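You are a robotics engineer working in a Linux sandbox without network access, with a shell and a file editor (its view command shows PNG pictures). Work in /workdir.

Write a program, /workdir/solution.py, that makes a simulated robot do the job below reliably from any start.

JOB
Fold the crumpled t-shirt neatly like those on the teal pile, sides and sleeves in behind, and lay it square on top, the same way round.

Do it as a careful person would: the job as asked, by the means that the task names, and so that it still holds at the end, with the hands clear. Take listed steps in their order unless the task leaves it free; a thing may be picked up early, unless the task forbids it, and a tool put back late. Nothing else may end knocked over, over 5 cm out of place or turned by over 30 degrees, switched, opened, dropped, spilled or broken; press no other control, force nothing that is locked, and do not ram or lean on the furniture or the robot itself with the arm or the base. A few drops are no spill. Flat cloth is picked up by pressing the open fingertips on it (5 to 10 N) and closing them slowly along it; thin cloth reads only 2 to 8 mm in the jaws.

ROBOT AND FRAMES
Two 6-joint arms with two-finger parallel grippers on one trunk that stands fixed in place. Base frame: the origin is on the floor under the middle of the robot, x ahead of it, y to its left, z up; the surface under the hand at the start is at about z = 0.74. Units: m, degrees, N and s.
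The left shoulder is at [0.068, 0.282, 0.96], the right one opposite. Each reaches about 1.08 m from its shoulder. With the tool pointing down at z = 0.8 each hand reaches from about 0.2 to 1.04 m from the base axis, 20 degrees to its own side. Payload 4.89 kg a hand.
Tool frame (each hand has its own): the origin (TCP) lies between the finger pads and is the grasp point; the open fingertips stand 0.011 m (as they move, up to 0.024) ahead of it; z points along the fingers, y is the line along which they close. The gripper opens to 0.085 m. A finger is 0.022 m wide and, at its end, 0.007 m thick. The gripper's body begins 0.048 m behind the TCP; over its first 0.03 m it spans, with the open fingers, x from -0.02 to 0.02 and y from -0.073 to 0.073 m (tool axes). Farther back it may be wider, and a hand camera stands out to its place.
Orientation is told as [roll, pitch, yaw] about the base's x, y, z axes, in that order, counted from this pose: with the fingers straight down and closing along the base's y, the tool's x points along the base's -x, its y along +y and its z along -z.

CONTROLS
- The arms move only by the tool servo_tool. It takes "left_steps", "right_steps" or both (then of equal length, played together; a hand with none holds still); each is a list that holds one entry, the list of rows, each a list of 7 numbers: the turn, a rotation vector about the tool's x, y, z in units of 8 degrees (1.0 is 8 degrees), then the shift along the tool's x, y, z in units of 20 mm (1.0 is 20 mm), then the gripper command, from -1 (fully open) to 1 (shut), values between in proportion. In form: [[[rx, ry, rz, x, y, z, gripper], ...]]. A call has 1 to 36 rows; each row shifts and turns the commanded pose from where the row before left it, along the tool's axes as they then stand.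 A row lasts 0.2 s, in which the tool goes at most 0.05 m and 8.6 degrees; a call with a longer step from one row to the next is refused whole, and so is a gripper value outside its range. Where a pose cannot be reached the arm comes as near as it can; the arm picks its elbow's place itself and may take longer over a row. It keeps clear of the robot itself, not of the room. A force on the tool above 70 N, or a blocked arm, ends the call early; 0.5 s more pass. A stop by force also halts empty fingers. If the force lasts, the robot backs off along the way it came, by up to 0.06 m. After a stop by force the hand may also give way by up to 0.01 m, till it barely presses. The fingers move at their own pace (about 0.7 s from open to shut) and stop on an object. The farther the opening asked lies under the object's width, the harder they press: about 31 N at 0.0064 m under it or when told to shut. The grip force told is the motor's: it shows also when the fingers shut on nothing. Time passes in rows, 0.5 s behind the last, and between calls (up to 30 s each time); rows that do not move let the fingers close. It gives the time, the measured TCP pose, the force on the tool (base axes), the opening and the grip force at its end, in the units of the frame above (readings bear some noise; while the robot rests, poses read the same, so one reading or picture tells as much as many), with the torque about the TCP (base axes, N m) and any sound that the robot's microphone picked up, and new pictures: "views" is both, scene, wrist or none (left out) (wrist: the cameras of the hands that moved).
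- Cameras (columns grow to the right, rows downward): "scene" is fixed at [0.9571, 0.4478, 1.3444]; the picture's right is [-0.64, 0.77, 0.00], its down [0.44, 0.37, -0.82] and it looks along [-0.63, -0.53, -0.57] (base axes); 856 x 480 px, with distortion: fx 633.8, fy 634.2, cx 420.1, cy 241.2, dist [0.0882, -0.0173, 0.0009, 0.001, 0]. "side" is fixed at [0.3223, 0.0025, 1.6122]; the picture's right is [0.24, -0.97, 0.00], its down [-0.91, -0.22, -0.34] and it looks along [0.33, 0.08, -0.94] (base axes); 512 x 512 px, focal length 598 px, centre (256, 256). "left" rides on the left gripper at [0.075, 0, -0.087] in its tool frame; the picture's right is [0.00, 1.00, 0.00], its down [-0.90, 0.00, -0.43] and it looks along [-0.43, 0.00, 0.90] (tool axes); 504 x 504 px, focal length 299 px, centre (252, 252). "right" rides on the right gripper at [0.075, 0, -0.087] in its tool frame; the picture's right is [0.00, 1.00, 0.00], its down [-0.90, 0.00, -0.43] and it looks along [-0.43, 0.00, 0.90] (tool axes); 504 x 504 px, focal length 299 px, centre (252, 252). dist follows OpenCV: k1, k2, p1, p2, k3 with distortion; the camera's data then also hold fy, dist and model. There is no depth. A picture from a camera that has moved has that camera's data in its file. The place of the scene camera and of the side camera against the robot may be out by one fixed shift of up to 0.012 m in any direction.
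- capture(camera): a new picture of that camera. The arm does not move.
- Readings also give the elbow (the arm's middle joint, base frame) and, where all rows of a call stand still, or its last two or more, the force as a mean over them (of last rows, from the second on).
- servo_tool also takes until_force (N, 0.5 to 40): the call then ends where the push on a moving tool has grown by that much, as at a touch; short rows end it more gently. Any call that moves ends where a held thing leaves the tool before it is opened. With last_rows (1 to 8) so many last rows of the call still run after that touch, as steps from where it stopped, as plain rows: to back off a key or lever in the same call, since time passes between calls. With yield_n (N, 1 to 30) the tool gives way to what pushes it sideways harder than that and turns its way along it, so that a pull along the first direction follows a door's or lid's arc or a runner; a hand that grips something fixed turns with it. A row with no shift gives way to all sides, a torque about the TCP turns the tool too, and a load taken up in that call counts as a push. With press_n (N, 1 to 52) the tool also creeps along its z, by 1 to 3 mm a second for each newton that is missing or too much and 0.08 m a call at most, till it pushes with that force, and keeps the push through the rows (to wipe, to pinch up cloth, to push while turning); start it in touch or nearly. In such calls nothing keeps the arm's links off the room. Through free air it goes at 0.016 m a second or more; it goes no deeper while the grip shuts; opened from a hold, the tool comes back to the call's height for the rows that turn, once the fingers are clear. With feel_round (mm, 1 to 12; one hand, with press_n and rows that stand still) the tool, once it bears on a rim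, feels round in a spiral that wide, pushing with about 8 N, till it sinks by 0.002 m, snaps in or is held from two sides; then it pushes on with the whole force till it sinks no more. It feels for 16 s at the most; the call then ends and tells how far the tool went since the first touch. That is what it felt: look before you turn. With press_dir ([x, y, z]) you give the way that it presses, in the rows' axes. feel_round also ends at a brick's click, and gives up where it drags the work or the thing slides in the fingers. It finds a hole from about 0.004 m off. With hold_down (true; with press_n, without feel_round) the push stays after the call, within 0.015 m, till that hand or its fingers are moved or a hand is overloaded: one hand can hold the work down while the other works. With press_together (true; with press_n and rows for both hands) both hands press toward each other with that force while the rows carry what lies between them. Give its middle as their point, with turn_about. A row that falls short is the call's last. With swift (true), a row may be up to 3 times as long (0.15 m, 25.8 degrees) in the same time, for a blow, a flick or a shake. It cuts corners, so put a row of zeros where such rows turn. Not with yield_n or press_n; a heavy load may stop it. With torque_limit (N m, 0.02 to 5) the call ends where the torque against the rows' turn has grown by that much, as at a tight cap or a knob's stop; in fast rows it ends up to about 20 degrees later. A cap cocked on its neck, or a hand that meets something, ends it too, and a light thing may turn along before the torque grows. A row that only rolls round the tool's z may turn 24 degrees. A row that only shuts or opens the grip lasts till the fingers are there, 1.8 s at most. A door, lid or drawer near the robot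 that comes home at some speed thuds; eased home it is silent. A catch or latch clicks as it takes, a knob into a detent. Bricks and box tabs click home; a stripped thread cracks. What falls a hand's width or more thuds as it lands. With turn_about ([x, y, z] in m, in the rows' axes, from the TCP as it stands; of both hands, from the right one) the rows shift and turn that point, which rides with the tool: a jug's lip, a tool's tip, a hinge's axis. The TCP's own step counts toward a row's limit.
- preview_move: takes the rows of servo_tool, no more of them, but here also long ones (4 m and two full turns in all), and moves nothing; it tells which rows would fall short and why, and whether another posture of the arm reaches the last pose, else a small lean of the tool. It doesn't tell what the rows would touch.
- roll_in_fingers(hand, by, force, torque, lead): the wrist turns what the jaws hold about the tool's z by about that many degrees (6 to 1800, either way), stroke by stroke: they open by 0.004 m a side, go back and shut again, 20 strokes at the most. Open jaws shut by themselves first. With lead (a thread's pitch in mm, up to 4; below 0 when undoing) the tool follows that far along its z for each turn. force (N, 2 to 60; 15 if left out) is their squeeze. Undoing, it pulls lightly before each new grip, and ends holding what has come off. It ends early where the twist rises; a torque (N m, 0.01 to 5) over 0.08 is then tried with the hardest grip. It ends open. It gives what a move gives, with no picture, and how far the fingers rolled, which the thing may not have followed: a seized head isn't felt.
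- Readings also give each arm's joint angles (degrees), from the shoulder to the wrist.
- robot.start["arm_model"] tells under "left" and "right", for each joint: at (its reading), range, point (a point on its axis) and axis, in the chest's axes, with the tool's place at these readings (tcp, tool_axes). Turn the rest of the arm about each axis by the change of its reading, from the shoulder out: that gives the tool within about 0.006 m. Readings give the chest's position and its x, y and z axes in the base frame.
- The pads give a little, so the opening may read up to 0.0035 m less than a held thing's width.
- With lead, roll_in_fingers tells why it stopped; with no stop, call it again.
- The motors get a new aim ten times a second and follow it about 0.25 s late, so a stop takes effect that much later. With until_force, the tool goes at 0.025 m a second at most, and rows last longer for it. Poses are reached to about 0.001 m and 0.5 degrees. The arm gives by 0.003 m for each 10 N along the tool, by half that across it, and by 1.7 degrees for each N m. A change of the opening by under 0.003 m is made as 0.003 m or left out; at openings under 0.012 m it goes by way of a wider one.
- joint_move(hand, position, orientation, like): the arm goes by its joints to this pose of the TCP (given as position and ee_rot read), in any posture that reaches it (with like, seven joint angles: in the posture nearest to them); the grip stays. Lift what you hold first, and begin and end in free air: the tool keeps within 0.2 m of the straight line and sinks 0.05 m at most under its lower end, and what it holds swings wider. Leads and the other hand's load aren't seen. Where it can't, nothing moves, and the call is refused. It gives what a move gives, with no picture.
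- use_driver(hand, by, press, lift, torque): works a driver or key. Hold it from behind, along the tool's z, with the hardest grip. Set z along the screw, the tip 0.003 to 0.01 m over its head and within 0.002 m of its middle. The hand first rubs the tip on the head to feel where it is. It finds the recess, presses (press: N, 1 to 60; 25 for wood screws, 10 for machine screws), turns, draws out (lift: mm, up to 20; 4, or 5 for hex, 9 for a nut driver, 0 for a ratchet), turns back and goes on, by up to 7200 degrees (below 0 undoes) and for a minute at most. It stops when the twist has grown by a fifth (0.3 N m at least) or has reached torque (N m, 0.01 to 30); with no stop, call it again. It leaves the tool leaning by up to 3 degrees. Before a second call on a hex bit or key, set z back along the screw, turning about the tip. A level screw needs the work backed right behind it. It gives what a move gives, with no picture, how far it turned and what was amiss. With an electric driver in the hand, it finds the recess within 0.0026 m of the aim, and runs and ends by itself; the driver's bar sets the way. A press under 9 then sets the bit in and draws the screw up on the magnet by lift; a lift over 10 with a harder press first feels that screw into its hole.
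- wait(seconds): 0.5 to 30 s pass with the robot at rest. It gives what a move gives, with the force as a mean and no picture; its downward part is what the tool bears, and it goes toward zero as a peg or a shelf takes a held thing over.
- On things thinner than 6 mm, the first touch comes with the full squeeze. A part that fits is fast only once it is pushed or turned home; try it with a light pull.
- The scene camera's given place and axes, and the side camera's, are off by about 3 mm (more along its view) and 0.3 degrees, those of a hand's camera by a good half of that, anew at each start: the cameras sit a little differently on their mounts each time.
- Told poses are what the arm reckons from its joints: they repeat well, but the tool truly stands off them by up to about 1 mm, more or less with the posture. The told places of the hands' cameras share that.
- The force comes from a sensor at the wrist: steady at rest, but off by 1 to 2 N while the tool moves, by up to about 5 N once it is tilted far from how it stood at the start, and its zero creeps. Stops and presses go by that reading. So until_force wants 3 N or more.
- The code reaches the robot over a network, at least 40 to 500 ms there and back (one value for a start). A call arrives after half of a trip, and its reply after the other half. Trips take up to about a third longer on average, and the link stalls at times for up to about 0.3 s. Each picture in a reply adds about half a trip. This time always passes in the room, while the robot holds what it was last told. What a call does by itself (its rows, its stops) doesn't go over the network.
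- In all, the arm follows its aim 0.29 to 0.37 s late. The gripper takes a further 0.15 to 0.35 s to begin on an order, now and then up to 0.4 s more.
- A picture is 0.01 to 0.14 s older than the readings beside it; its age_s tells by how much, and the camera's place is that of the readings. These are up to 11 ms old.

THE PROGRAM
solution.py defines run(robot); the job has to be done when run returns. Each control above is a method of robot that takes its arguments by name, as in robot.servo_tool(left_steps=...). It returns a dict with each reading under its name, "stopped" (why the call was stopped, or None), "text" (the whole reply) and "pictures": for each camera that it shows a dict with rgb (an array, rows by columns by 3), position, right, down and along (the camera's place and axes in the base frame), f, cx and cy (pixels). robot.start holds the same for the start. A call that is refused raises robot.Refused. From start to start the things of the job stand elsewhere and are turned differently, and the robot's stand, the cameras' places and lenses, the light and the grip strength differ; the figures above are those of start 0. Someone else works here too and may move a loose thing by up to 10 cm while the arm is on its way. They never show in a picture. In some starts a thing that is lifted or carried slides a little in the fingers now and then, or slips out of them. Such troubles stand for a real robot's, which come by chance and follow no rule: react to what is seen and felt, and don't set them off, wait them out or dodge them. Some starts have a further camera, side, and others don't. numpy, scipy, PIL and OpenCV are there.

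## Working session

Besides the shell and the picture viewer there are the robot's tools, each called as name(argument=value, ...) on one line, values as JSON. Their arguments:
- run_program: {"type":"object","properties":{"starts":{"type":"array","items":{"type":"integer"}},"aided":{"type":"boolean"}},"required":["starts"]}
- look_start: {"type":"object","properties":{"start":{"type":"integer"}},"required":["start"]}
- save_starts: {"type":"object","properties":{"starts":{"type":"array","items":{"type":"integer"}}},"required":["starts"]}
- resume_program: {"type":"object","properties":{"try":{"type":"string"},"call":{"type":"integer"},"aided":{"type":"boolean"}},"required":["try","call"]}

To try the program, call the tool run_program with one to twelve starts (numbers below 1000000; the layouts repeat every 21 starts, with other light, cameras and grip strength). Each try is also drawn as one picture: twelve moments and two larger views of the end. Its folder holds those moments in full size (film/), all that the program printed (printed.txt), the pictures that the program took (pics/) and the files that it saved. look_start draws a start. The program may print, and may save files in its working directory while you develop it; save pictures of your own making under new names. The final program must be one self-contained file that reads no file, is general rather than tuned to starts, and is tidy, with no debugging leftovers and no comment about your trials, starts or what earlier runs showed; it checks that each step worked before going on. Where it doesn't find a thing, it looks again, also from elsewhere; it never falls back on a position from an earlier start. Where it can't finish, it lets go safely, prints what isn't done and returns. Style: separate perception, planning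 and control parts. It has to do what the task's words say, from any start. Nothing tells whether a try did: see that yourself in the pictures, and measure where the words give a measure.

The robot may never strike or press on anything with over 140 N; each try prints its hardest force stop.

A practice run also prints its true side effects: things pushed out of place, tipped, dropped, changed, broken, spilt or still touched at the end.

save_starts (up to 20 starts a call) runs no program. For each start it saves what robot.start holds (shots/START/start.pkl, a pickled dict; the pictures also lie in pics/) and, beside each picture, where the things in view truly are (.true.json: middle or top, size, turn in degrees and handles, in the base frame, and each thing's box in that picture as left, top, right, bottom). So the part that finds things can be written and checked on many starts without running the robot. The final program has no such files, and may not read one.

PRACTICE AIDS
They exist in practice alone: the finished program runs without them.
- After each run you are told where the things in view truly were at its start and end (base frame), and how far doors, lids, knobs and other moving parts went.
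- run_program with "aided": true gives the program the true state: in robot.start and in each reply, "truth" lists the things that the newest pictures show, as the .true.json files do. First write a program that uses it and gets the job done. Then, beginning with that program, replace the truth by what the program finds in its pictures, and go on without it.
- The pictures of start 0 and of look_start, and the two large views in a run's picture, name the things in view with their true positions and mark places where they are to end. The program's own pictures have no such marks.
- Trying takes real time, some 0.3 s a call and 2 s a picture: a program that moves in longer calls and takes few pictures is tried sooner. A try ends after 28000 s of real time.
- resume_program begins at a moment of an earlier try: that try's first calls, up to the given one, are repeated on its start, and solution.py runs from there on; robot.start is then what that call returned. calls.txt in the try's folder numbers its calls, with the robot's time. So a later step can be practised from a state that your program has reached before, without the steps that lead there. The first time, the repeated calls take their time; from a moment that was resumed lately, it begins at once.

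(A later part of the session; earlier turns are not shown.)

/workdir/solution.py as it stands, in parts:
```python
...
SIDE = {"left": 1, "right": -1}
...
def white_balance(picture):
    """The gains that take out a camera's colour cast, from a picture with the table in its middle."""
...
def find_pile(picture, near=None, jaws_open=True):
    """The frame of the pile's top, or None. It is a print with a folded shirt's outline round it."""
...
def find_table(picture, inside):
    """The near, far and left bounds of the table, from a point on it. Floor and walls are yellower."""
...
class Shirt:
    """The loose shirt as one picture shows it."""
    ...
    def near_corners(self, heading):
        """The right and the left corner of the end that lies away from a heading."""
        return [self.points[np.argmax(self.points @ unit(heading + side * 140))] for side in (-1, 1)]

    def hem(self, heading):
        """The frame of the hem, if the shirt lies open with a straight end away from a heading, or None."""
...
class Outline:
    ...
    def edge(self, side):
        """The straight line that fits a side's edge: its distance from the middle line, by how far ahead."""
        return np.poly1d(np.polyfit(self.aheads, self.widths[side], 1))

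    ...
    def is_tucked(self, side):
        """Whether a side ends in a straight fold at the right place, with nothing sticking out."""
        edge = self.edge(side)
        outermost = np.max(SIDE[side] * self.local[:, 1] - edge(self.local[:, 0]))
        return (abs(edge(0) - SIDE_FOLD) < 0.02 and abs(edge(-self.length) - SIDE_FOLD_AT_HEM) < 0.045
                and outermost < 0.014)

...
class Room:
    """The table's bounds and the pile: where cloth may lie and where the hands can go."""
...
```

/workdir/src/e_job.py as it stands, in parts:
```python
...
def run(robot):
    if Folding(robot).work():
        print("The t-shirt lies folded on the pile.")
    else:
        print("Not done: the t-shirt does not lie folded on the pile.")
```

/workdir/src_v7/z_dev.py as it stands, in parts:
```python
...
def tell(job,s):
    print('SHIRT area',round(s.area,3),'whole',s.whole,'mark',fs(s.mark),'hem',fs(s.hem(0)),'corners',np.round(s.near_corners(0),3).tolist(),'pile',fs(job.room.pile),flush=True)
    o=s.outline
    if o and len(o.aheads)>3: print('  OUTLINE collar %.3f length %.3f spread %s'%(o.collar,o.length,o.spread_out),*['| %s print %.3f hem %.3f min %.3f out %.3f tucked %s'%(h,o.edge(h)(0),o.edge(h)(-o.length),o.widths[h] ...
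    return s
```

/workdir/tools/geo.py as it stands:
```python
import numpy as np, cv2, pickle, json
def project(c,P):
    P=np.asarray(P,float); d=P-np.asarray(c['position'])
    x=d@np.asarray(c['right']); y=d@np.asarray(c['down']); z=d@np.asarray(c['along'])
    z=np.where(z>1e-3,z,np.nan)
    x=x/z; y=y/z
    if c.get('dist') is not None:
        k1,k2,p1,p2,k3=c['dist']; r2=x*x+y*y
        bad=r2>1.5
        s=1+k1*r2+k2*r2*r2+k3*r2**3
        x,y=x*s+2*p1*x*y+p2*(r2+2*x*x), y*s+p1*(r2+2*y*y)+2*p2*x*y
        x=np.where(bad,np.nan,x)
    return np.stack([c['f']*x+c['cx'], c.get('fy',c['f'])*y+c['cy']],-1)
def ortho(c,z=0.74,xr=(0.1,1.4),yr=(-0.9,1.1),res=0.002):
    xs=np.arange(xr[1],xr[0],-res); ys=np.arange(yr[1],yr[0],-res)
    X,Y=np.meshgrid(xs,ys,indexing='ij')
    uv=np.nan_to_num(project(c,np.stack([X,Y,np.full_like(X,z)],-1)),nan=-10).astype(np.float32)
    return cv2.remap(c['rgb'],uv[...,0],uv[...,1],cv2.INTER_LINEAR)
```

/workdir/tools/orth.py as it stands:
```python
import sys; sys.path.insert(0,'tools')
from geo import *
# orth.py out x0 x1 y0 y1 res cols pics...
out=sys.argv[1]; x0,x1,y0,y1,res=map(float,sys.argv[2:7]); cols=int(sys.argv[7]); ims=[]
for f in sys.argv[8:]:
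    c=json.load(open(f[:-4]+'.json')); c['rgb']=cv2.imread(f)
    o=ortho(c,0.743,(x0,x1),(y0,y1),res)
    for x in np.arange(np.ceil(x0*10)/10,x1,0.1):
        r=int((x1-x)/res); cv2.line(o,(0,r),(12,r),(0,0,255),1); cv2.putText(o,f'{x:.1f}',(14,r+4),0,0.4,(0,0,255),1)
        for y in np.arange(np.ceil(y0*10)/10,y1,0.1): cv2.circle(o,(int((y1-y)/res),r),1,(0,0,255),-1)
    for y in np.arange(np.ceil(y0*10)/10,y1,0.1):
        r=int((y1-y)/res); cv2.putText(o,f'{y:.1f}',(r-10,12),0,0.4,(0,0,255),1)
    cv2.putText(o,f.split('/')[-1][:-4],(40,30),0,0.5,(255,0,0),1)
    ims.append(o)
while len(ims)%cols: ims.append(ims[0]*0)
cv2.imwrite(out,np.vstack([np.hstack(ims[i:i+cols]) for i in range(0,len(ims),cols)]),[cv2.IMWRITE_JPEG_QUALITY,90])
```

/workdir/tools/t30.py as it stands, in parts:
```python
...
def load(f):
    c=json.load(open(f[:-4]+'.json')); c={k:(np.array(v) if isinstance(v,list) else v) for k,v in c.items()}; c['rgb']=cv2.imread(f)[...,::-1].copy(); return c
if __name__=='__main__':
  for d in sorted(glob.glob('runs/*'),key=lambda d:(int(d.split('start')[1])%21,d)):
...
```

View /workdir/view/a.jpg

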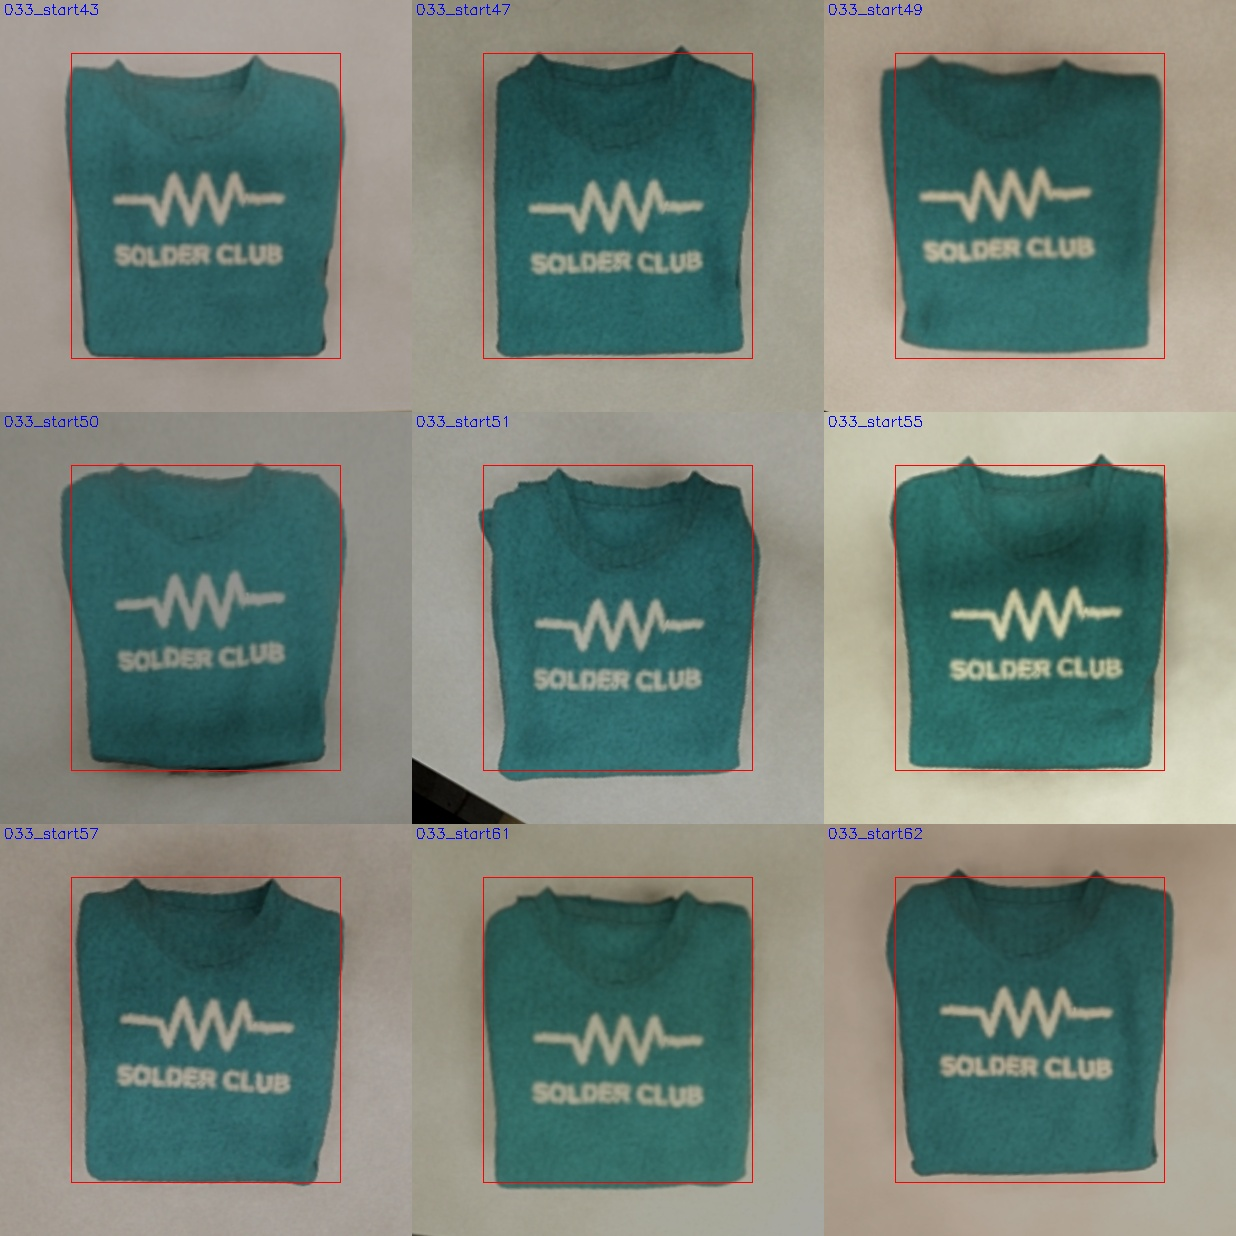

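```bash
cd /workdir; ./build.sh src/z_dev.py tools/r1.py; timeout 300 python3 tools/fake.py 4 2>&1 | grep -v '^\[' | tail -15; ./build.sh; cp -r src src_v8; cp solution.py solution_v8.py; tail -8 solution.py
```

```text
== layout 4 t 153
PLAN ([0.6, 0.2], 25.0)
STEP draw_nearer draw 0.11
        return False


def run(robot):
    if Folding(robot).work():
        print("The t-shirt lies folded on the pile.")
    else:
        print("Not done: the t-shirt does not lie folded on the pile.")
```

run_program(starts=[42,44,45,48,52,54,58,59,60,67,74,77])

```text
start 42: the program ran to its end; ended at 211 s after 48 calls; force stops 0; side effects: none; picture: runs/038_start42/film.png
truly, at the start (base frame, m): teal t-shirt middle [0.633, 0.031, 0.766], its own corners (two of the hem, then the upper outer ends) [[0.579, 0.006, 0.746], [0.603, 0.054, 0.742], [0.644, -0.002, 0.741], [0.627, 0.177, 0.747]], the middle of its top edge [0.672, 0.071, 0.742], 20% lying open; folded teal t-shirt middle [0.587, -0.219, 0.771], turned -82.0 degrees; folded teal t-shirt middle [0.599, -0.207, 0.75], turned -84.0 degrees
truly, at the end (base frame, m): teal t-shirt middle [0.58, -0.222, 0.796], its own corners (two of the hem, then the upper outer ends) [[0.696, -0.151, 0.782], [0.698, -0.295, 0.789], [0.599, -0.238, 0.806], [0.614, -0.208, 0.786]], the middle of its top edge [0.691, -0.206, 0.783], 27% lying open; folded teal t-shirt middle [0.587, -0.219, 0.771], turned -82.0 degrees; folded teal t-shirt middle [0.599, -0.207, 0.75], turned -84.0 degrees
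The t-shirt lies folded on the pile.

start 44: the program ran to its end; ended at 211 s after 48 calls; force stops 0; side effects: none; picture: runs/038_start44/film.png
truly, at the start (base frame, m): teal t-shirt middle [0.518, 0.02, 0.766], its own corners (two of the hem, then the upper outer ends) [[0.463, -0.004, 0.746], [0.489, 0.044, 0.742], [0.528, -0.013, 0.741], [0.515, 0.166, 0.747]], the middle of its top edge [0.557, 0.059, 0.742], 21% lying open; folded teal t-shirt middle [0.505, -0.364, 0.771], turned -70.0 degrees; folded teal t-shirt middle [0.514, -0.353, 0.75], turned -72.0 degrees
truly, at the end (base frame, m): teal t-shirt middle [0.498, -0.366, 0.795], its own corners (two of the hem, then the upper outer ends) [[0.575, -0.307, 0.802], [0.612, -0.39, 0.793], [0.512, -0.354, 0.8], [0.549, -0.353, 0.792]], the middle of its top edge [0.611, -0.323, 0.783], 28% lying open; folded teal t-shirt middle [0.505, -0.364, 0.771], turned -70.0 degrees; folded teal t-shirt middle [0.514, -0.353, 0.75], turned -72.0 degrees
The t-shirt lies folded on the pile.

start 45: the program did not end by itself; ended at 20 s after 5 calls; force stops 0; side effects: shirt is still touched; picture: runs/038_start45/film.png
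truly, at the start (base frame, m): teal t-shirt middle [0.707, 0.321, 0.766], its own corners (two of the hem, then the upper outer ends) [[0.656, 0.289, 0.746], [0.675, 0.34, 0.742], [0.722, 0.289, 0.741], [0.682, 0.465, 0.747]], the middle of its top edge [0.74, 0.365, 0.742], 20% lying open; folded teal t-shirt middle [0.655, -0.054, 0.771], turned -103.0 degrees; folded teal t-shirt middle [0.665, -0.056, 0.75], turned -106.0 degrees
truly, at the end (base frame, m): teal t-shirt middle [0.707, 0.322, 0.766], its own corners (two of the hem, then the upper outer ends) [[0.656, 0.29, 0.746], [0.675, 0.34, 0.742], [0.722, 0.289, 0.741], [0.672, 0.464, 0.745]], the middle of its top edge [0.74, 0.366, 0.742], 19% lying open

start 48: the program ran to its end; ended at 1314 s after 268 calls; force stops 0; side effects: none; picture: runs/038_start48/film.png
truly, at the start (base frame, m): teal t-shirt middle [0.778, 0.442, 0.766], its own corners (two of the hem, then the upper outer ends) [[0.726, 0.412, 0.746], [0.746, 0.462, 0.742], [0.792, 0.41, 0.741], [0.758, 0.586, 0.747]], the middle of its top edge [0.813, 0.485, 0.742], 20% lying open; folded teal t-shirt middle [0.799, 0.083, 0.771], turned -72.0 degrees; folded teal t-shirt middle [0.808, 0.096, 0.75], turned -75.0 degrees
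truly, at the end (base frame, m): teal t-shirt middle [0.786, 0.064, 0.795], its own corners (two of the hem, then the upper outer ends) [[0.823, 0.195, 0.783], [0.91, 0.071, 0.789], [0.832, 0.117, 0.79], [0.849, 0.047, 0.795]], the middle of its top edge [0.883, 0.135, 0.783], 29% lying open; folded teal t-shirt middle [0.791, 0.066, 0.771], turned -55.0 degrees; folded teal t-shirt middle [0.797, 0.081, 0.75], turned -63.0 degrees
The t-shirt lies folded on the pile.

start 52: the program ran to its end; ended at 208 s after 48 calls; force stops 0; side effects: none; picture: runs/038_start52/film.png
truly, at the start (base frame, m): teal t-shirt middle [0.692, 0.181, 0.766], its own corners (two of the hem, then the upper outer ends) [[0.641, 0.15, 0.746], [0.66, 0.2, 0.742], [0.706, 0.149, 0.741], [0.669, 0.325, 0.747]], the middle of its top edge [0.726, 0.225, 0.742], 20% lying open; folded teal t-shirt middle [0.688, -0.086, 0.771], turned -84.0 degrees; folded teal t-shirt middle [0.7, -0.077, 0.75], turned -87.0 degrees
truly, at the end (base frame, m): teal t-shirt middle [0.687, -0.085, 0.796], its own corners (two of the hem, then the upper outer ends) [[0.789, -0.034, 0.786], [0.789, -0.145, 0.792], [0.716, -0.06, 0.788], [0.745, -0.108, 0.794]], the middle of its top edge [0.802, -0.071, 0.783], 28% lying open; folded teal t-shirt middle [0.688, -0.086, 0.771], turned -84.0 degrees; folded teal t-shirt middle [0.7, -0.077, 0.75], turned -87.0 degrees
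The t-shirt lies folded on the pile.

start 54: the program ran to its end; ended at 202 s after 48 calls; force stops 0; side effects: none; picture: runs/038_start54/film.png
truly, at the start (base frame, m): teal t-shirt middle [0.769, 0.33, 0.766], its own corners (two of the hem, then the upper outer ends) [[0.727, 0.288, 0.746], [0.734, 0.342, 0.742], [0.791, 0.303, 0.741], [0.714, 0.465, 0.747]], the middle of its top edge [0.792, 0.381, 0.742], 20% lying open; folded teal t-shirt middle [0.807, -0.065, 0.771], turned -65.0 degrees; folded teal t-shirt middle [0.815, -0.057, 0.75], turned -68.0 degrees
truly, at the end (base frame, m): teal t-shirt middle [0.804, -0.065, 0.795], its own corners (two of the hem, then the upper outer ends) [[0.889, 0.011, 0.787], [0.919, -0.069, 0.797], [0.841, -0.019, 0.792], [0.858, -0.075, 0.796]], the middle of its top edge [0.9, 0.006, 0.786], 28% lying open; folded teal t-shirt middle [0.807, -0.065, 0.771], turned -65.0 degrees; folded teal t-shirt middle [0.815, -0.057, 0.75], turned -68.0 degrees
The t-shirt lies folded on the pile.

start 58: the program ran to its end; ended at 229 s after 54 calls; force stops 0; side effects: none; picture: runs/038_start58/film.png
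truly, at the start (base frame, m): teal t-shirt middle [0.803, 0.268, 0.766], its own corners (two of the hem, then the upper outer ends) [[0.751, 0.239, 0.746], [0.773, 0.288, 0.742], [0.817, 0.235, 0.741], [0.788, 0.413, 0.747]], the middle of its top edge [0.84, 0.31, 0.742], 20% lying open; folded teal t-shirt middle [0.677, -0.075, 0.771], turned -95.0 degrees; folded teal t-shirt middle [0.686, -0.077, 0.75], turned -97.0 degrees
truly, at the end (base frame, m): teal t-shirt middle [0.67, -0.074, 0.795], its own corners (two of the hem, then the upper outer ends) [[0.791, -0.031, 0.793], [0.764, -0.172, 0.789], [0.705, -0.064, 0.793], [0.716, -0.117, 0.8]], the middle of its top edge [0.792, -0.078, 0.787], 28% lying open; folded teal t-shirt middle [0.677, -0.075, 0.771], turned -95.0 degrees; folded teal t-shirt middle [0.686, -0.077, 0.75], turned -97.0 degrees
The t-shirt lies folded on the pile.

start 59: the program ran to its end; ended at 221 s after 54 calls; force stops 0; side effects: none; picture: runs/038_start59/film.png
truly, at the start (base frame, m): teal t-shirt middle [0.829, 0.39, 0.766], its own corners (two of the hem, then the upper outer ends) [[0.78, 0.356, 0.746], [0.796, 0.408, 0.742], [0.846, 0.359, 0.741], [0.798, 0.533, 0.747]], the middle of its top edge [0.861, 0.436, 0.742], 20% lying open; folded teal t-shirt middle [0.697, 0.049, 0.771], turned -93.0 degrees; folded teal t-shirt middle [0.706, 0.049, 0.75], turned -96.0 degrees
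truly, at the end (base frame, m): teal t-shirt middle [0.693, 0.056, 0.795], its own corners (two of the hem, then the upper outer ends) [[0.808, 0.099, 0.786], [0.794, -0.019, 0.786], [0.749, 0.045, 0.793], [0.745, 0.065, 0.788]], the middle of its top edge [0.81, 0.073, 0.784], 28% lying open; folded teal t-shirt middle [0.697, 0.049, 0.771], turned -93.0 degrees; folded teal t-shirt middle [0.706, 0.049, 0.75], turned -96.0 degrees
The t-shirt lies folded on the pile.

start 60: the program did not end by itself; ended at 15 s after 5 calls; force stops 0; side effects: shirt is still touched; picture: runs/038_start60/film.png
truly, at the start (base frame, m): teal t-shirt middle [0.621, -0.026, 0.766], its own corners (two of the hem, then the upper outer ends) [[0.563, -0.039, 0.746], [0.597, 0.003, 0.742], [0.625, -0.06, 0.741], [0.645, 0.118, 0.747]], the middle of its top edge [0.667, 0.005, 0.742], 20% lying open; folded teal t-shirt middle [0.649, -0.378, 0.771], turned -88.0 degrees; folded teal t-shirt middle [0.658, -0.373, 0.75], turned -91.0 degrees
truly, at the end (base frame, m): teal t-shirt middle [0.621, -0.025, 0.766], its own corners (two of the hem, then the upper outer ends) [[0.563, -0.039, 0.746], [0.597, 0.003, 0.742], [0.625, -0.06, 0.741], [0.637, 0.12, 0.748]], the middle of its top edge [0.668, 0.005, 0.742], 19% lying open; folded teal t-shirt middle [0.649, -0.378, 0.771], turned -88.0 degrees; folded teal t-shirt middle [0.658, -0.373, 0.75], turned -91.0 degrees

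start 67: the program ran to its end; ended at 227 s after 54 calls; force stops 0; side effects: none; picture: runs/038_start67/film.png
truly, at the start (base frame, m): teal t-shirt middle [0.853, 0.307, 0.767], its own corners (two of the hem, then the upper outer ends) [[0.796, 0.289, 0.746], [0.826, 0.333, 0.742], [0.859, 0.273, 0.741], [0.865, 0.453, 0.747]], the middle of its top edge [0.896, 0.341, 0.742], 20% lying open; folded teal t-shirt middle [0.816, 0.042, 0.771], turned -63.0 degrees; folded teal t-shirt middle [0.823, 0.05, 0.75], turned -66.0 degrees
truly, at the end (base frame, m): teal t-shirt middle [0.815, 0.041, 0.795], its own corners (two of the hem, then the upper outer ends) [[0.892, 0.152, 0.783], [0.938, 0.044, 0.787], [0.84, 0.076, 0.793], [0.872, 0.016, 0.8]], the middle of its top edge [0.921, 0.097, 0.781], 28% lying open; folded teal t-shirt middle [0.816, 0.042, 0.771], turned -63.0 degrees; folded teal t-shirt middle [0.823, 0.05, 0.75], turned -66.0 degrees
The t-shirt lies folded on the pile.

start 74: the program ran to its end; ended at 203 s after 48 calls; force stops 0; side effects: none; picture: runs/038_start74/film.png
truly, at the start (base frame, m): teal t-shirt middle [0.415, 0.069, 0.766], its own corners (two of the hem, then the upper outer ends) [[0.363, 0.038, 0.746], [0.383, 0.088, 0.742], [0.429, 0.037, 0.741], [0.393, 0.213, 0.747]], the middle of its top edge [0.449, 0.112, 0.742], 20% lying open; folded teal t-shirt middle [0.517, -0.323, 0.771], turned -74.0 degrees; folded teal t-shirt middle [0.527, -0.31, 0.75], turned -77.0 degrees
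truly, at the end (base frame, m): teal t-shirt middle [0.504, -0.325, 0.797], its own corners (two of the hem, then the upper outer ends) [[0.614, -0.246, 0.79], [0.629, -0.344, 0.786], [0.527, -0.328, 0.808], [0.538, -0.314, 0.8]], the middle of its top edge [0.611, -0.285, 0.785], 27% lying open; folded teal t-shirt middle [0.517, -0.323, 0.771], turned -74.0 degrees; folded teal t-shirt middle [0.527, -0.31, 0.75], turned -77.0 degrees
The t-shirt lies folded on the pile.

start 77: the program ran to its end; ended at 289 s after 70 calls; force stops 0; side effects: none; picture: runs/038_start77/film.png
truly, at the start (base frame, m): teal t-shirt middle [0.741, 0.222, 0.766], its own corners (two of the hem, then the upper outer ends) [[0.683, 0.206, 0.746], [0.715, 0.249, 0.742], [0.746, 0.187, 0.741], [0.757, 0.367, 0.747]], the middle of its top edge [0.785, 0.255, 0.742], 20% lying open; folded teal t-shirt middle [0.778, -0.124, 0.771], turned -106.0 degrees; folded teal t-shirt middle [0.787, -0.125, 0.75], turned -109.0 degrees
truly, at the end (base frame, m): teal t-shirt middle [0.778, -0.125, 0.797], its own corners (two of the hem, then the upper outer ends) [[0.889, -0.127, 0.789], [0.844, -0.2, 0.803], [0.826, -0.093, 0.8], [0.845, -0.177, 0.795]], the middle of its top edge [0.892, -0.157, 0.782], 27% lying open; folded teal t-shirt middle [0.778, -0.124, 0.771], turned -106.0 degrees; folded teal t-shirt middle [0.787, -0.125, 0.75], turned -109.0 degrees
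The t-shirt lies folded on the pile.
```

```bash
cd /workdir; for s in 45 60; do echo == $s; ls -la runs/038_start$s runs/038_start$s/pics; cat runs/038_start$s/printed.txt; cut -c1-400 runs/038_start$s/calls.txt; done; echo; cat runs/038_start48/printed.txt; cat runs/038_start77/printed.txt; free -m
```

```text
== 45
runs/038_start45:
total 980
drwxr-xr-x   4 agent agent   4096 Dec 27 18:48 .
drwxr-xr-x 108 agent agent   4096 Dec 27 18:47 ..
-rw-r--r--   1 agent agent     97 Jan  1  1970 calls.txt
drwxr-xr-x   2 agent agent   4096 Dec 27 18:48 film
-rw-r--r--   1 agent agent 912228 Jan  1  1970 film.png
drwxr-xr-x   2 agent agent   4096 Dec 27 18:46 pics
-rw-r--r--   1 agent agent      0 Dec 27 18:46 printed.txt
-rw-r--r--   1 agent agent  67081 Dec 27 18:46 solution.py

runs/038_start45/pics:
total 3960
drwxr-xr-x 2 agent agent   4096 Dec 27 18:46 .
drwxr-xr-x 4 agent agent   4096 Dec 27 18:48 ..
-rw-r--r-- 1 agent agent    192 Jan  1  1970 000_left.json
-rw-r--r-- 1 agent agent 399728 Jan  1  1970 000_left.png
-rw-r--r-- 1 agent agent    197 Jan  1  1970 000_right.json
-rw-r--r-- 1 agent agent 357487 Jan  1  1970 000_right.png
-rw-r--r-- 1 agent agent    275 Jan  1  1970 000_scene.json
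-rw-r--r-- 1 agent agent 637697 Jan  1  1970 000_scene.png
-rw-r--r-- 1 agent agent    196 Jan  1  1970 000_side.json
-rw-r--r-- 1 agent agent 339212 Jan  1  1970 000_side.png
-rw-r--r-- 1 agent agent    195 Jan  1  1970 001_left.json
-rw-r--r-- 1 agent agent 401026 Jan  1  1970 001_left.png
-rw-r--r-- 1 agent agent    192 Jan  1  1970 001_right.json
-rw-r--r-- 1 agent agent 348136 Jan  1  1970 001_right.png
-rw-r--r-- 1 agent agent    193 Jan  1  1970 002_left.json
-rw-r--r-- 1 agent agent 399157 Jan  1  1970 002_left.png
-rw-r--r-- 1 agent agent    197 Jan  1  1970 002_right.json
-rw-r--r-- 1 agent agent 354166 Jan  1  1970 002_right.png
-rw-r--r-- 1 agent agent    198 Jan  1  1970 004_left.json
-rw-r--r-- 1 agent agent 394798 Jan  1  1970 004_left.png
-rw-r--r-- 1 agent agent    195 Jan  1  1970 004_right.json
-rw-r--r-- 1 agent agent 358689 Jan  1  1970 004_right.png
1 2.7 s servo_tool
2 5.6 s servo_tool
3 9.9 s servo_tool
4 11.9 s servo_tool
5 19.8 s servo_tool
== 60
runs/038_start60:
total 916
drwxr-xr-x   4 agent agent   4096 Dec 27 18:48 .
drwxr-xr-x 108 agent agent   4096 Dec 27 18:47 ..
-rw-r--r--   1 agent agent     97 Jan  1  1970 calls.txt
drwxr-xr-x   2 agent agent   4096 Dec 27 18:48 film
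-rw-r--r--   1 agent agent 845393 Jan  1  1970 film.png
drwxr-xr-x   2 agent agent   4096 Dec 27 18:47 pics
-rw-r--r--   1 agent agent      0 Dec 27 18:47 printed.txt
-rw-r--r--   1 agent agent  67081 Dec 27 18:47 solution.py

runs/038_start60/pics:
total 3520
drwxr-xr-x 2 agent agent   4096 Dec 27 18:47 .
drwxr-xr-x 4 agent agent   4096 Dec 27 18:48 ..
-rw-r--r-- 1 agent agent    194 Jan  1  1970 000_left.json
-rw-r--r-- 1 agent agent 350354 Jan  1  1970 000_left.png
-rw-r--r-- 1 agent agent    195 Jan  1  1970 000_right.json
-rw-r--r-- 1 agent agent 312380 Jan  1  1970 000_right.png
-rw-r--r-- 1 agent agent    275 Jan  1  1970 000_scene.json
-rw-r--r-- 1 agent agent 533150 Jan  1  1970 000_scene.png
-rw-r--r-- 1 agent agent    198 Jan  1  1970 000_side.json
-rw-r--r-- 1 agent agent 395299 Jan  1  1970 000_side.png
-rw-r--r-- 1 agent agent    192 Jan  1  1970 001_left.json
-rw-r--r-- 1 agent agent 346605 Jan  1  1970 001_left.png
-rw-r--r-- 1 agent agent    195 Jan  1  1970 001_right.json
-rw-r--r-- 1 agent agent 289124 Jan  1  1970 001_right.png
-rw-r--r-- 1 agent agent    195 Jan  1  1970 002_left.json
-rw-r--r-- 1 agent agent 352674 Jan  1  1970 002_left.png
-rw-r--r-- 1 agent agent    198 Jan  1  1970 002_right.json
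-rw-r--r-- 1 agent agent 293666 Jan  1  1970 002_right.png
-rw-r--r-- 1 agent agent    196 Jan  1  1970 004_left.json
-rw-r--r-- 1 agent agent 352853 Jan  1  1970 004_left.png
-rw-r--r-- 1 agent agent    197 Jan  1  1970 004_right.json
-rw-r--r-- 1 agent agent 304615 Jan  1  1970 004_right.png
1 2.4 s servo_tool
2 5.9 s servo_tool
3 9.4 s servo_tool
4 11.1 s servo_tool
5 14.5 s servo_tool

The t-shirt lies folded on the pile.
The t-shirt lies folded on the pile.
               total        used        free      shared  buff/cache   available
Mem:            3984         297        3741          13         139        3686
Swap:              0           0           0
```

View /workdir/runs/038_start48/film.png

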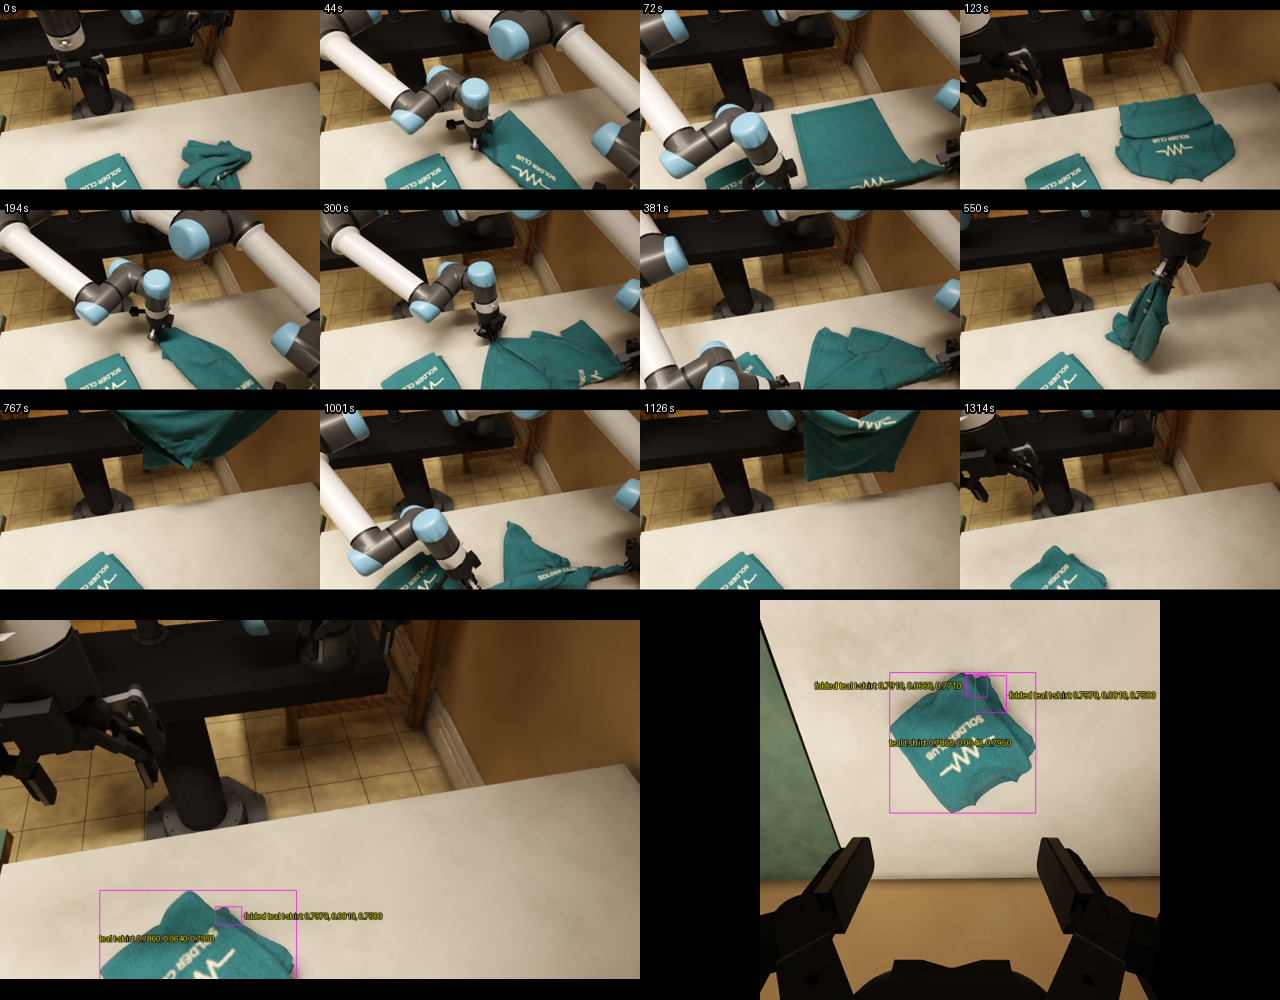

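```bash
cd /workdir; head -32 runs/038_start48/calls.txt | tr '\n' ';'; ls runs/038_start48/pics | grep png | head -40 | tr '\n' ' '; cat tools/hist.py; cat tools/mont.py; echo; head -50 runs/038_start77/calls.txt | tr '\n' ';'; ls runs/038_start77/pics | grep png | tr '\n' ' '
```

```text
1 3.2 s servo_tool;2 7.0 s servo_tool;3 11.9 s servo_tool;4 14.0 s servo_tool;5 22.2 s servo_tool;6 32.0 s servo_tool;7 34.7 s servo_tool;8 38.0 s servo_tool;9 42.0 s servo_tool;10 43.9 s servo_tool;11 51.8 s servo_tool;12 60.5 s servo_tool;13 65.6 s servo_tool;14 71.6 s servo_tool;15 74.6 s servo_tool;16 78.5 s servo_tool;17 82.2 s servo_tool;18 86.1 s servo_tool;19 90.6 s servo_tool;20 93.2 s servo_tool;21 97.4 s servo_tool;22 104.0 s servo_tool;23 107.0 s servo_tool;24 114.4 s servo_tool;25 117.7 s servo_tool;26 119.1 s servo_tool;27 122.7 s servo_tool;28 127.0 s servo_tool;29 129.2 s servo_tool;30 132.4 s servo_tool;31 148.0 s servo_tool;32 151.0 s servo_tool;000_left.png 000_right.png 000_scene.png 000_side.png 001_left.png 001_right.png 002_left.png 002_right.png 004_left.png 004_right.png 012_right.png 014_right.png 026_right.png 029_left.png 029_right.png 031_left.png 031_right.png 042_left.png 042_right.png 044_left.png 044_right.png 052_left.png 052_right.png 054_left.png 054_right.png 061_right.png 062_right.png 072_right.png 073_right.png 083_right.png 084_right.png 093_right.png 094_right.png 103_right.png 104_right.png 113_right.png 114_right.png 122_right.png 123_right.png 132_right.png # hist.py run first_pic last_pic : top views of all looks and glances
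import sys,glob,json,re,subprocess
run=sys.argv[1]; a,b=int(sys.argv[2]),int(sys.argv[3])
T=open(f'runs/{run}/printed.txt').read(); near=float(re.search(r'ROOM (\S+)',T)[1]); left=float(re.search(r'ROOM \S+ \S+ (\S+)',T)[1])
F=[f for f in sorted(glob.glob(f'runs/{run}/pics/*_left.png')+glob.glob(f'runs/{run}/pics/*_right.png')) if a<=int(f.split('/')[-1][:3])<=b and json.load(open(f[:-4]+'.json'))['position'][2]>1.33]
F=[f for i,f in enumerate(F) if not(i+1<len(F) and 'left' in f and 'left' in F[i+1] and int(F[i+1].split('/')[-1][:3])-int(f.split('/')[-1][:3])<3)]
print(len(F))
subprocess.run(['python','tools/orth.py','view/a.jpg',str(near-0.04),str(near+0.6),str(left-0.95),str(left-0.17),'0.0025','5']+F[:25])
import sys,cv2,numpy as np
out=sys.argv[1]; cols=int(sys.argv[2]); h=int(sys.argv[3]); ims=[]
for f in sys.argv[4:]:
    im=cv2.imread(f); im=cv2.resize(im,(int(im.shape[1]*h/im.shape[0]),h),interpolation=cv2.INTER_AREA if h<im.shape[0] else cv2.INTER_CUBIC)
    cv2.putText(im,f.split('/')[-1][:-4],(3,14),0,0.5,(0,0,255),1); ims.append(im)
rows=[np.hstack(ims[i:i+cols]) for i in range(0,len(ims),cols)]
W=max(r.shape[1] for r in rows)
cv2.imwrite(out,np.vstack([np.pad(r,((0,0),(0,W-r.shape[1]),(0,0))) for r in rows]),[cv2.IMWRITE_JPEG_QUALITY,90])

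1 2.7 s servo_tool;2 5.2 s servo_tool;3 8.6 s servo_tool;4 10.1 s servo_tool;5 17.8 s servo_tool;6 28.4 s servo_tool;7 29.6 s servo_tool;8 32.5 s servo_tool;9 35.9 s servo_tool;10 37.3 s servo_tool;11 45.6 s servo_tool;12 54.2 s servo_tool;13 59.0 s servo_tool;14 64.4 s servo_tool;15 67.0 s servo_tool;16 70.5 s servo_tool;17 74.0 s servo_tool;18 75.6 s servo_tool;19 83.4 s servo_tool;20 89.6 s servo_tool;21 96.7 s servo_tool;22 102.0 s servo_tool;23 105.0 s servo_tool;24 109.2 s servo_tool;25 112.2 s servo_tool;26 113.7 s servo_tool;27 116.8 s servo_tool;28 124.0 s servo_tool;29 128.8 s servo_tool;30 134.3 s servo_tool;31 137.0 s servo_tool;32 140.5 s servo_tool;33 143.2 s servo_tool;34 146.8 s servo_tool;35 150.0 s servo_tool;36 151.8 s servo_tool;37 159.8 s servo_tool;38 166.3 s servo_tool;39 169.3 s servo_tool;40 177.3 s servo_tool;41 180.1 s servo_tool;42 181.2 s servo_tool;43 184.3 s servo_tool;44 187.8 s servo_tool;45 189.3 s servo_tool;46 202.0 s servo_tool;47 216.6 s servo_tool;48 218.3 s servo_tool;49 220.4 s servo_tool;50 223.7 s servo_tool;000_left.png 000_right.png 000_scene.png 000_side.png 001_left.png 001_right.png 002_left.png 002_right.png 004_left.png 004_right.png 011_right.png 012_right.png 023_right.png 025_right.png 037_right.png 039_right.png 049_right.png 052_left.png 052_right.png 053_left.png 053_right.png 065_left.png 065_right.png 066_left.png 066_right.png 074_left.png 074_right.png 075_left.png 075_right.png 082_left.png 082_right.png 083_left.png 083_right.png 089_left.png 089_right.png 090_left.png 090_right.png 094_left.png 094_right.png 098_left.png 098_right.png 
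```

```bash
cd /workdir; cat > tools/st.py <<'E'
import sys,json,glob; sys.path.insert(0,'.')
import solution as S, numpy as np
from PIL import Image
def pic(f,g=None):
    c=json.load(open(f[:-4]+'.json')); c['rgb']=np.array(Image.open(f).convert('RGB'))*(np.ones(3) if g is None else g); return c
def fs(f): return None if f is None else (f.origin.round(3).tolist(),round(float(f.heading),1))
class Run:
    def __init__(s,d):
        s.d=d; s.g={h:S.white_balance(pic(f'runs/{d}/pics/001_{h}.png')) for h in S.HANDS}
        s.pile=S.find_pile(s.p(1,'right')) or S.find_pile(s.p(1,'left'))
        sh=max((S.Shirt(s.p(1,h),s.pile) for h in S.HANDS),key=lambda x:x.area)
        s.room=S.Room(*S.find_table(s.p(1,'left'),sh.middle),s.pile)
    def p(s,n,h): return pic(f'runs/{s.d}/pics/{n:03d}_{h}.png',s.g[h])
    def shirt(s,n,h='left'): return S.Shirt(s.p(n,h),s.pile,s.room.near)
def tell(s):
    print('SHIRT area',round(s.area,3),'whole',s.whole,'mark',fs(s.mark),'hem',fs(s.hem(0)),'corners',np.round(s.near_corners(0),3).tolist())
    o=s.outline
    if o and len(o.aheads)>3: print('  OUTLINE collar %.3f length %.3f spread %s'%(o.collar,o.length,o.spread_out),*['| %s print %.3f hem %.3f min %.3f out %.3f tucked %s'%(h,o.edge(h)(0),o.edge(h)(-o.length),o.widths[h].min(),np.max(S.SIDE[h]*o.local[:,1]-o.edge(h)(o.local[:,0])),o.is_tucked(h)) for h in S.HANDS])
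if __name__=='__main__':
    R=Run(sys.argv[1]); print(R.room.near,R.room.far,R.room.left,fs(R.pile))
    for n in sys.argv[2:]: print(n,end=' '); tell(R.shirt(int(n)))
E
python3 tools/st.py 038_start48 29 42 52; python3 tools/mont.py view/a.jpg 3 504 runs/038_start48/pics/0{29,42,52}_left.png
```

```text
0.4860000000000003 1.244000000000001 0.9560000000000015 ([0.802, 0.078], 17.5)
29 SHIRT area 0.13 whole True mark None hem ([0.526, 0.446], 6.0) corners [[0.542, 0.278], [0.508, 0.616]]
42 SHIRT area 0.112 whole True mark ([0.71, 0.47], -2.0) hem ([0.494, 0.476], -0.7) corners [[0.492, 0.316], [0.496, 0.636]]
  OUTLINE collar 0.114 length 0.216 spread True | left print 0.207 hem 0.160 min 0.163 out 0.010 tucked False | right print 0.190 hem 0.156 min 0.158 out 0.016 tucked False
52 SHIRT area 0.126 whole True mark ([0.864, 0.432], 41.0) hem None corners [[0.6, 0.19], [0.694, 0.634]]
  OUTLINE collar 0.119 length 0.353 spread False | left print 0.235 hem 0.159 min 0.187 out 0.035 tucked False | right print 0.086 hem 0.056 min 0.061 out 0.007 tucked True
```

View /workdir/view/a.jpg

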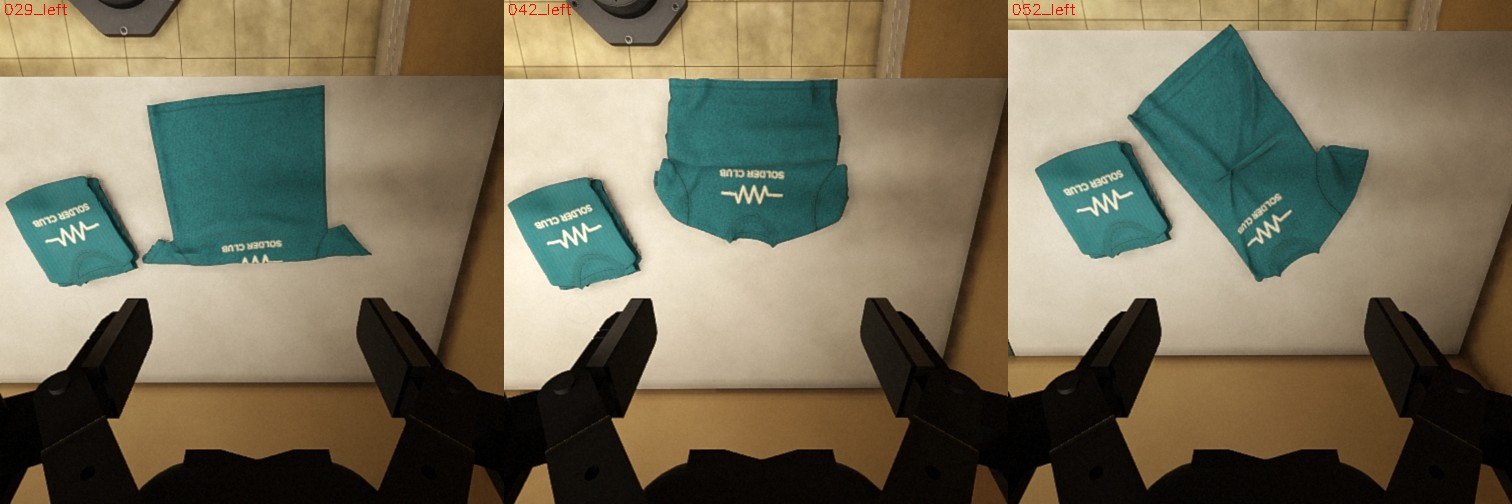

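```bash
cd /workdir; cat > tools/t40.py <<'E'
import sys; sys.path.insert(0,'tools')
from st import *
import subprocess
R=Run(sys.argv[1]); F=[]
for f in sorted(glob.glob(f'runs/{R.d}/pics/*_left.png')+glob.glob(f'runs/{R.d}/pics/*_right.png')):
    n=int(f.split('/')[-1][:3]); h=f.split('_')[-1][:-4]; z=json.load(open(f[:-4]+'.json'))['position'][2]
    if n and h=='right' and z>1.2:
        p=S.find_pile(R.p(n,h),R.pile); print(n,fs(p),end='; ')
    if z>1.33 and n>40: F.append(f)
print(len(F)); near,left=R.room.near,R.room.left
subprocess.run(['python3','tools/orth.py','view/a.jpg',str(near-0.04),str(near+0.6),str(left-1.05),str(left-0.17),'0.003','6']+F[:36])
E
python3 tools/t40.py 038_start48
```

```text
1 ([0.802, 0.078], 17.5); 2 ([0.802, 0.08], 17.5); 4 None; 12 ([0.802, 0.078], 17.5); 26 ([0.8, 0.08], 17.5); 29 ([0.802, 0.08], 17.5); 42 ([0.802, 0.08], 17.5); 52 ([0.802, 0.08], 17.5); 54 None; 61 ([0.8, 0.08], 17.5); 72 ([0.8, 0.08], 17.5); 83 ([0.798, 0.077], 24.0); 93 ([0.798, 0.077], 24.0); 103 ([0.798, 0.077], 24.0); 113 ([0.794, 0.066], 29.5); 122 ([0.792, 0.065], 34.5); 132 ([0.792, 0.065], 35.0); 141 ([0.792, 0.065], 35.0); 146 ([0.794, 0.065], 34.5); 147 ([0.794, 0.065], 34.5); 148 None; 154 ([0.794, 0.065], 34.5); 163 ([0.792, 0.065], 34.5); 172 ([0.792, 0.065], 34.5); 181 ([0.792, 0.065], 35.0); 183 ([0.794, 0.065], 34.5); 184 None; 190 ([0.794, 0.065], 34.5); 199 ([0.792, 0.065], 35.0); 208 ([0.792, 0.065], 35.0); 216 ([0.792, 0.065], 34.5); 225 ([0.792, 0.065], 34.5); 234 ([0.792, 0.065], 34.5); 243 ([0.792, 0.065], 35.0); 252 ([0.792, 0.065], 35.0); 260 ([0.792, 0.065], 35.0); 265 ([0.794, 0.065], 34.5); 266 ([0.794, 0.065], 34.5); 267 None; 272 ([0.794, 0.065], 34.5); 281 ([0.792, 0.065], 35.0); 283 ([0.794, 0.065], 34.5); 293 ([0.794, 0.065], 34.5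); 300 ([0.794, 0.065], 34.5); 307 ([0.794, 0.065], 34.5); 313 ([0.794, 0.065], 34.5); 321 ([0.816, 0.069], 38.0); 36
```

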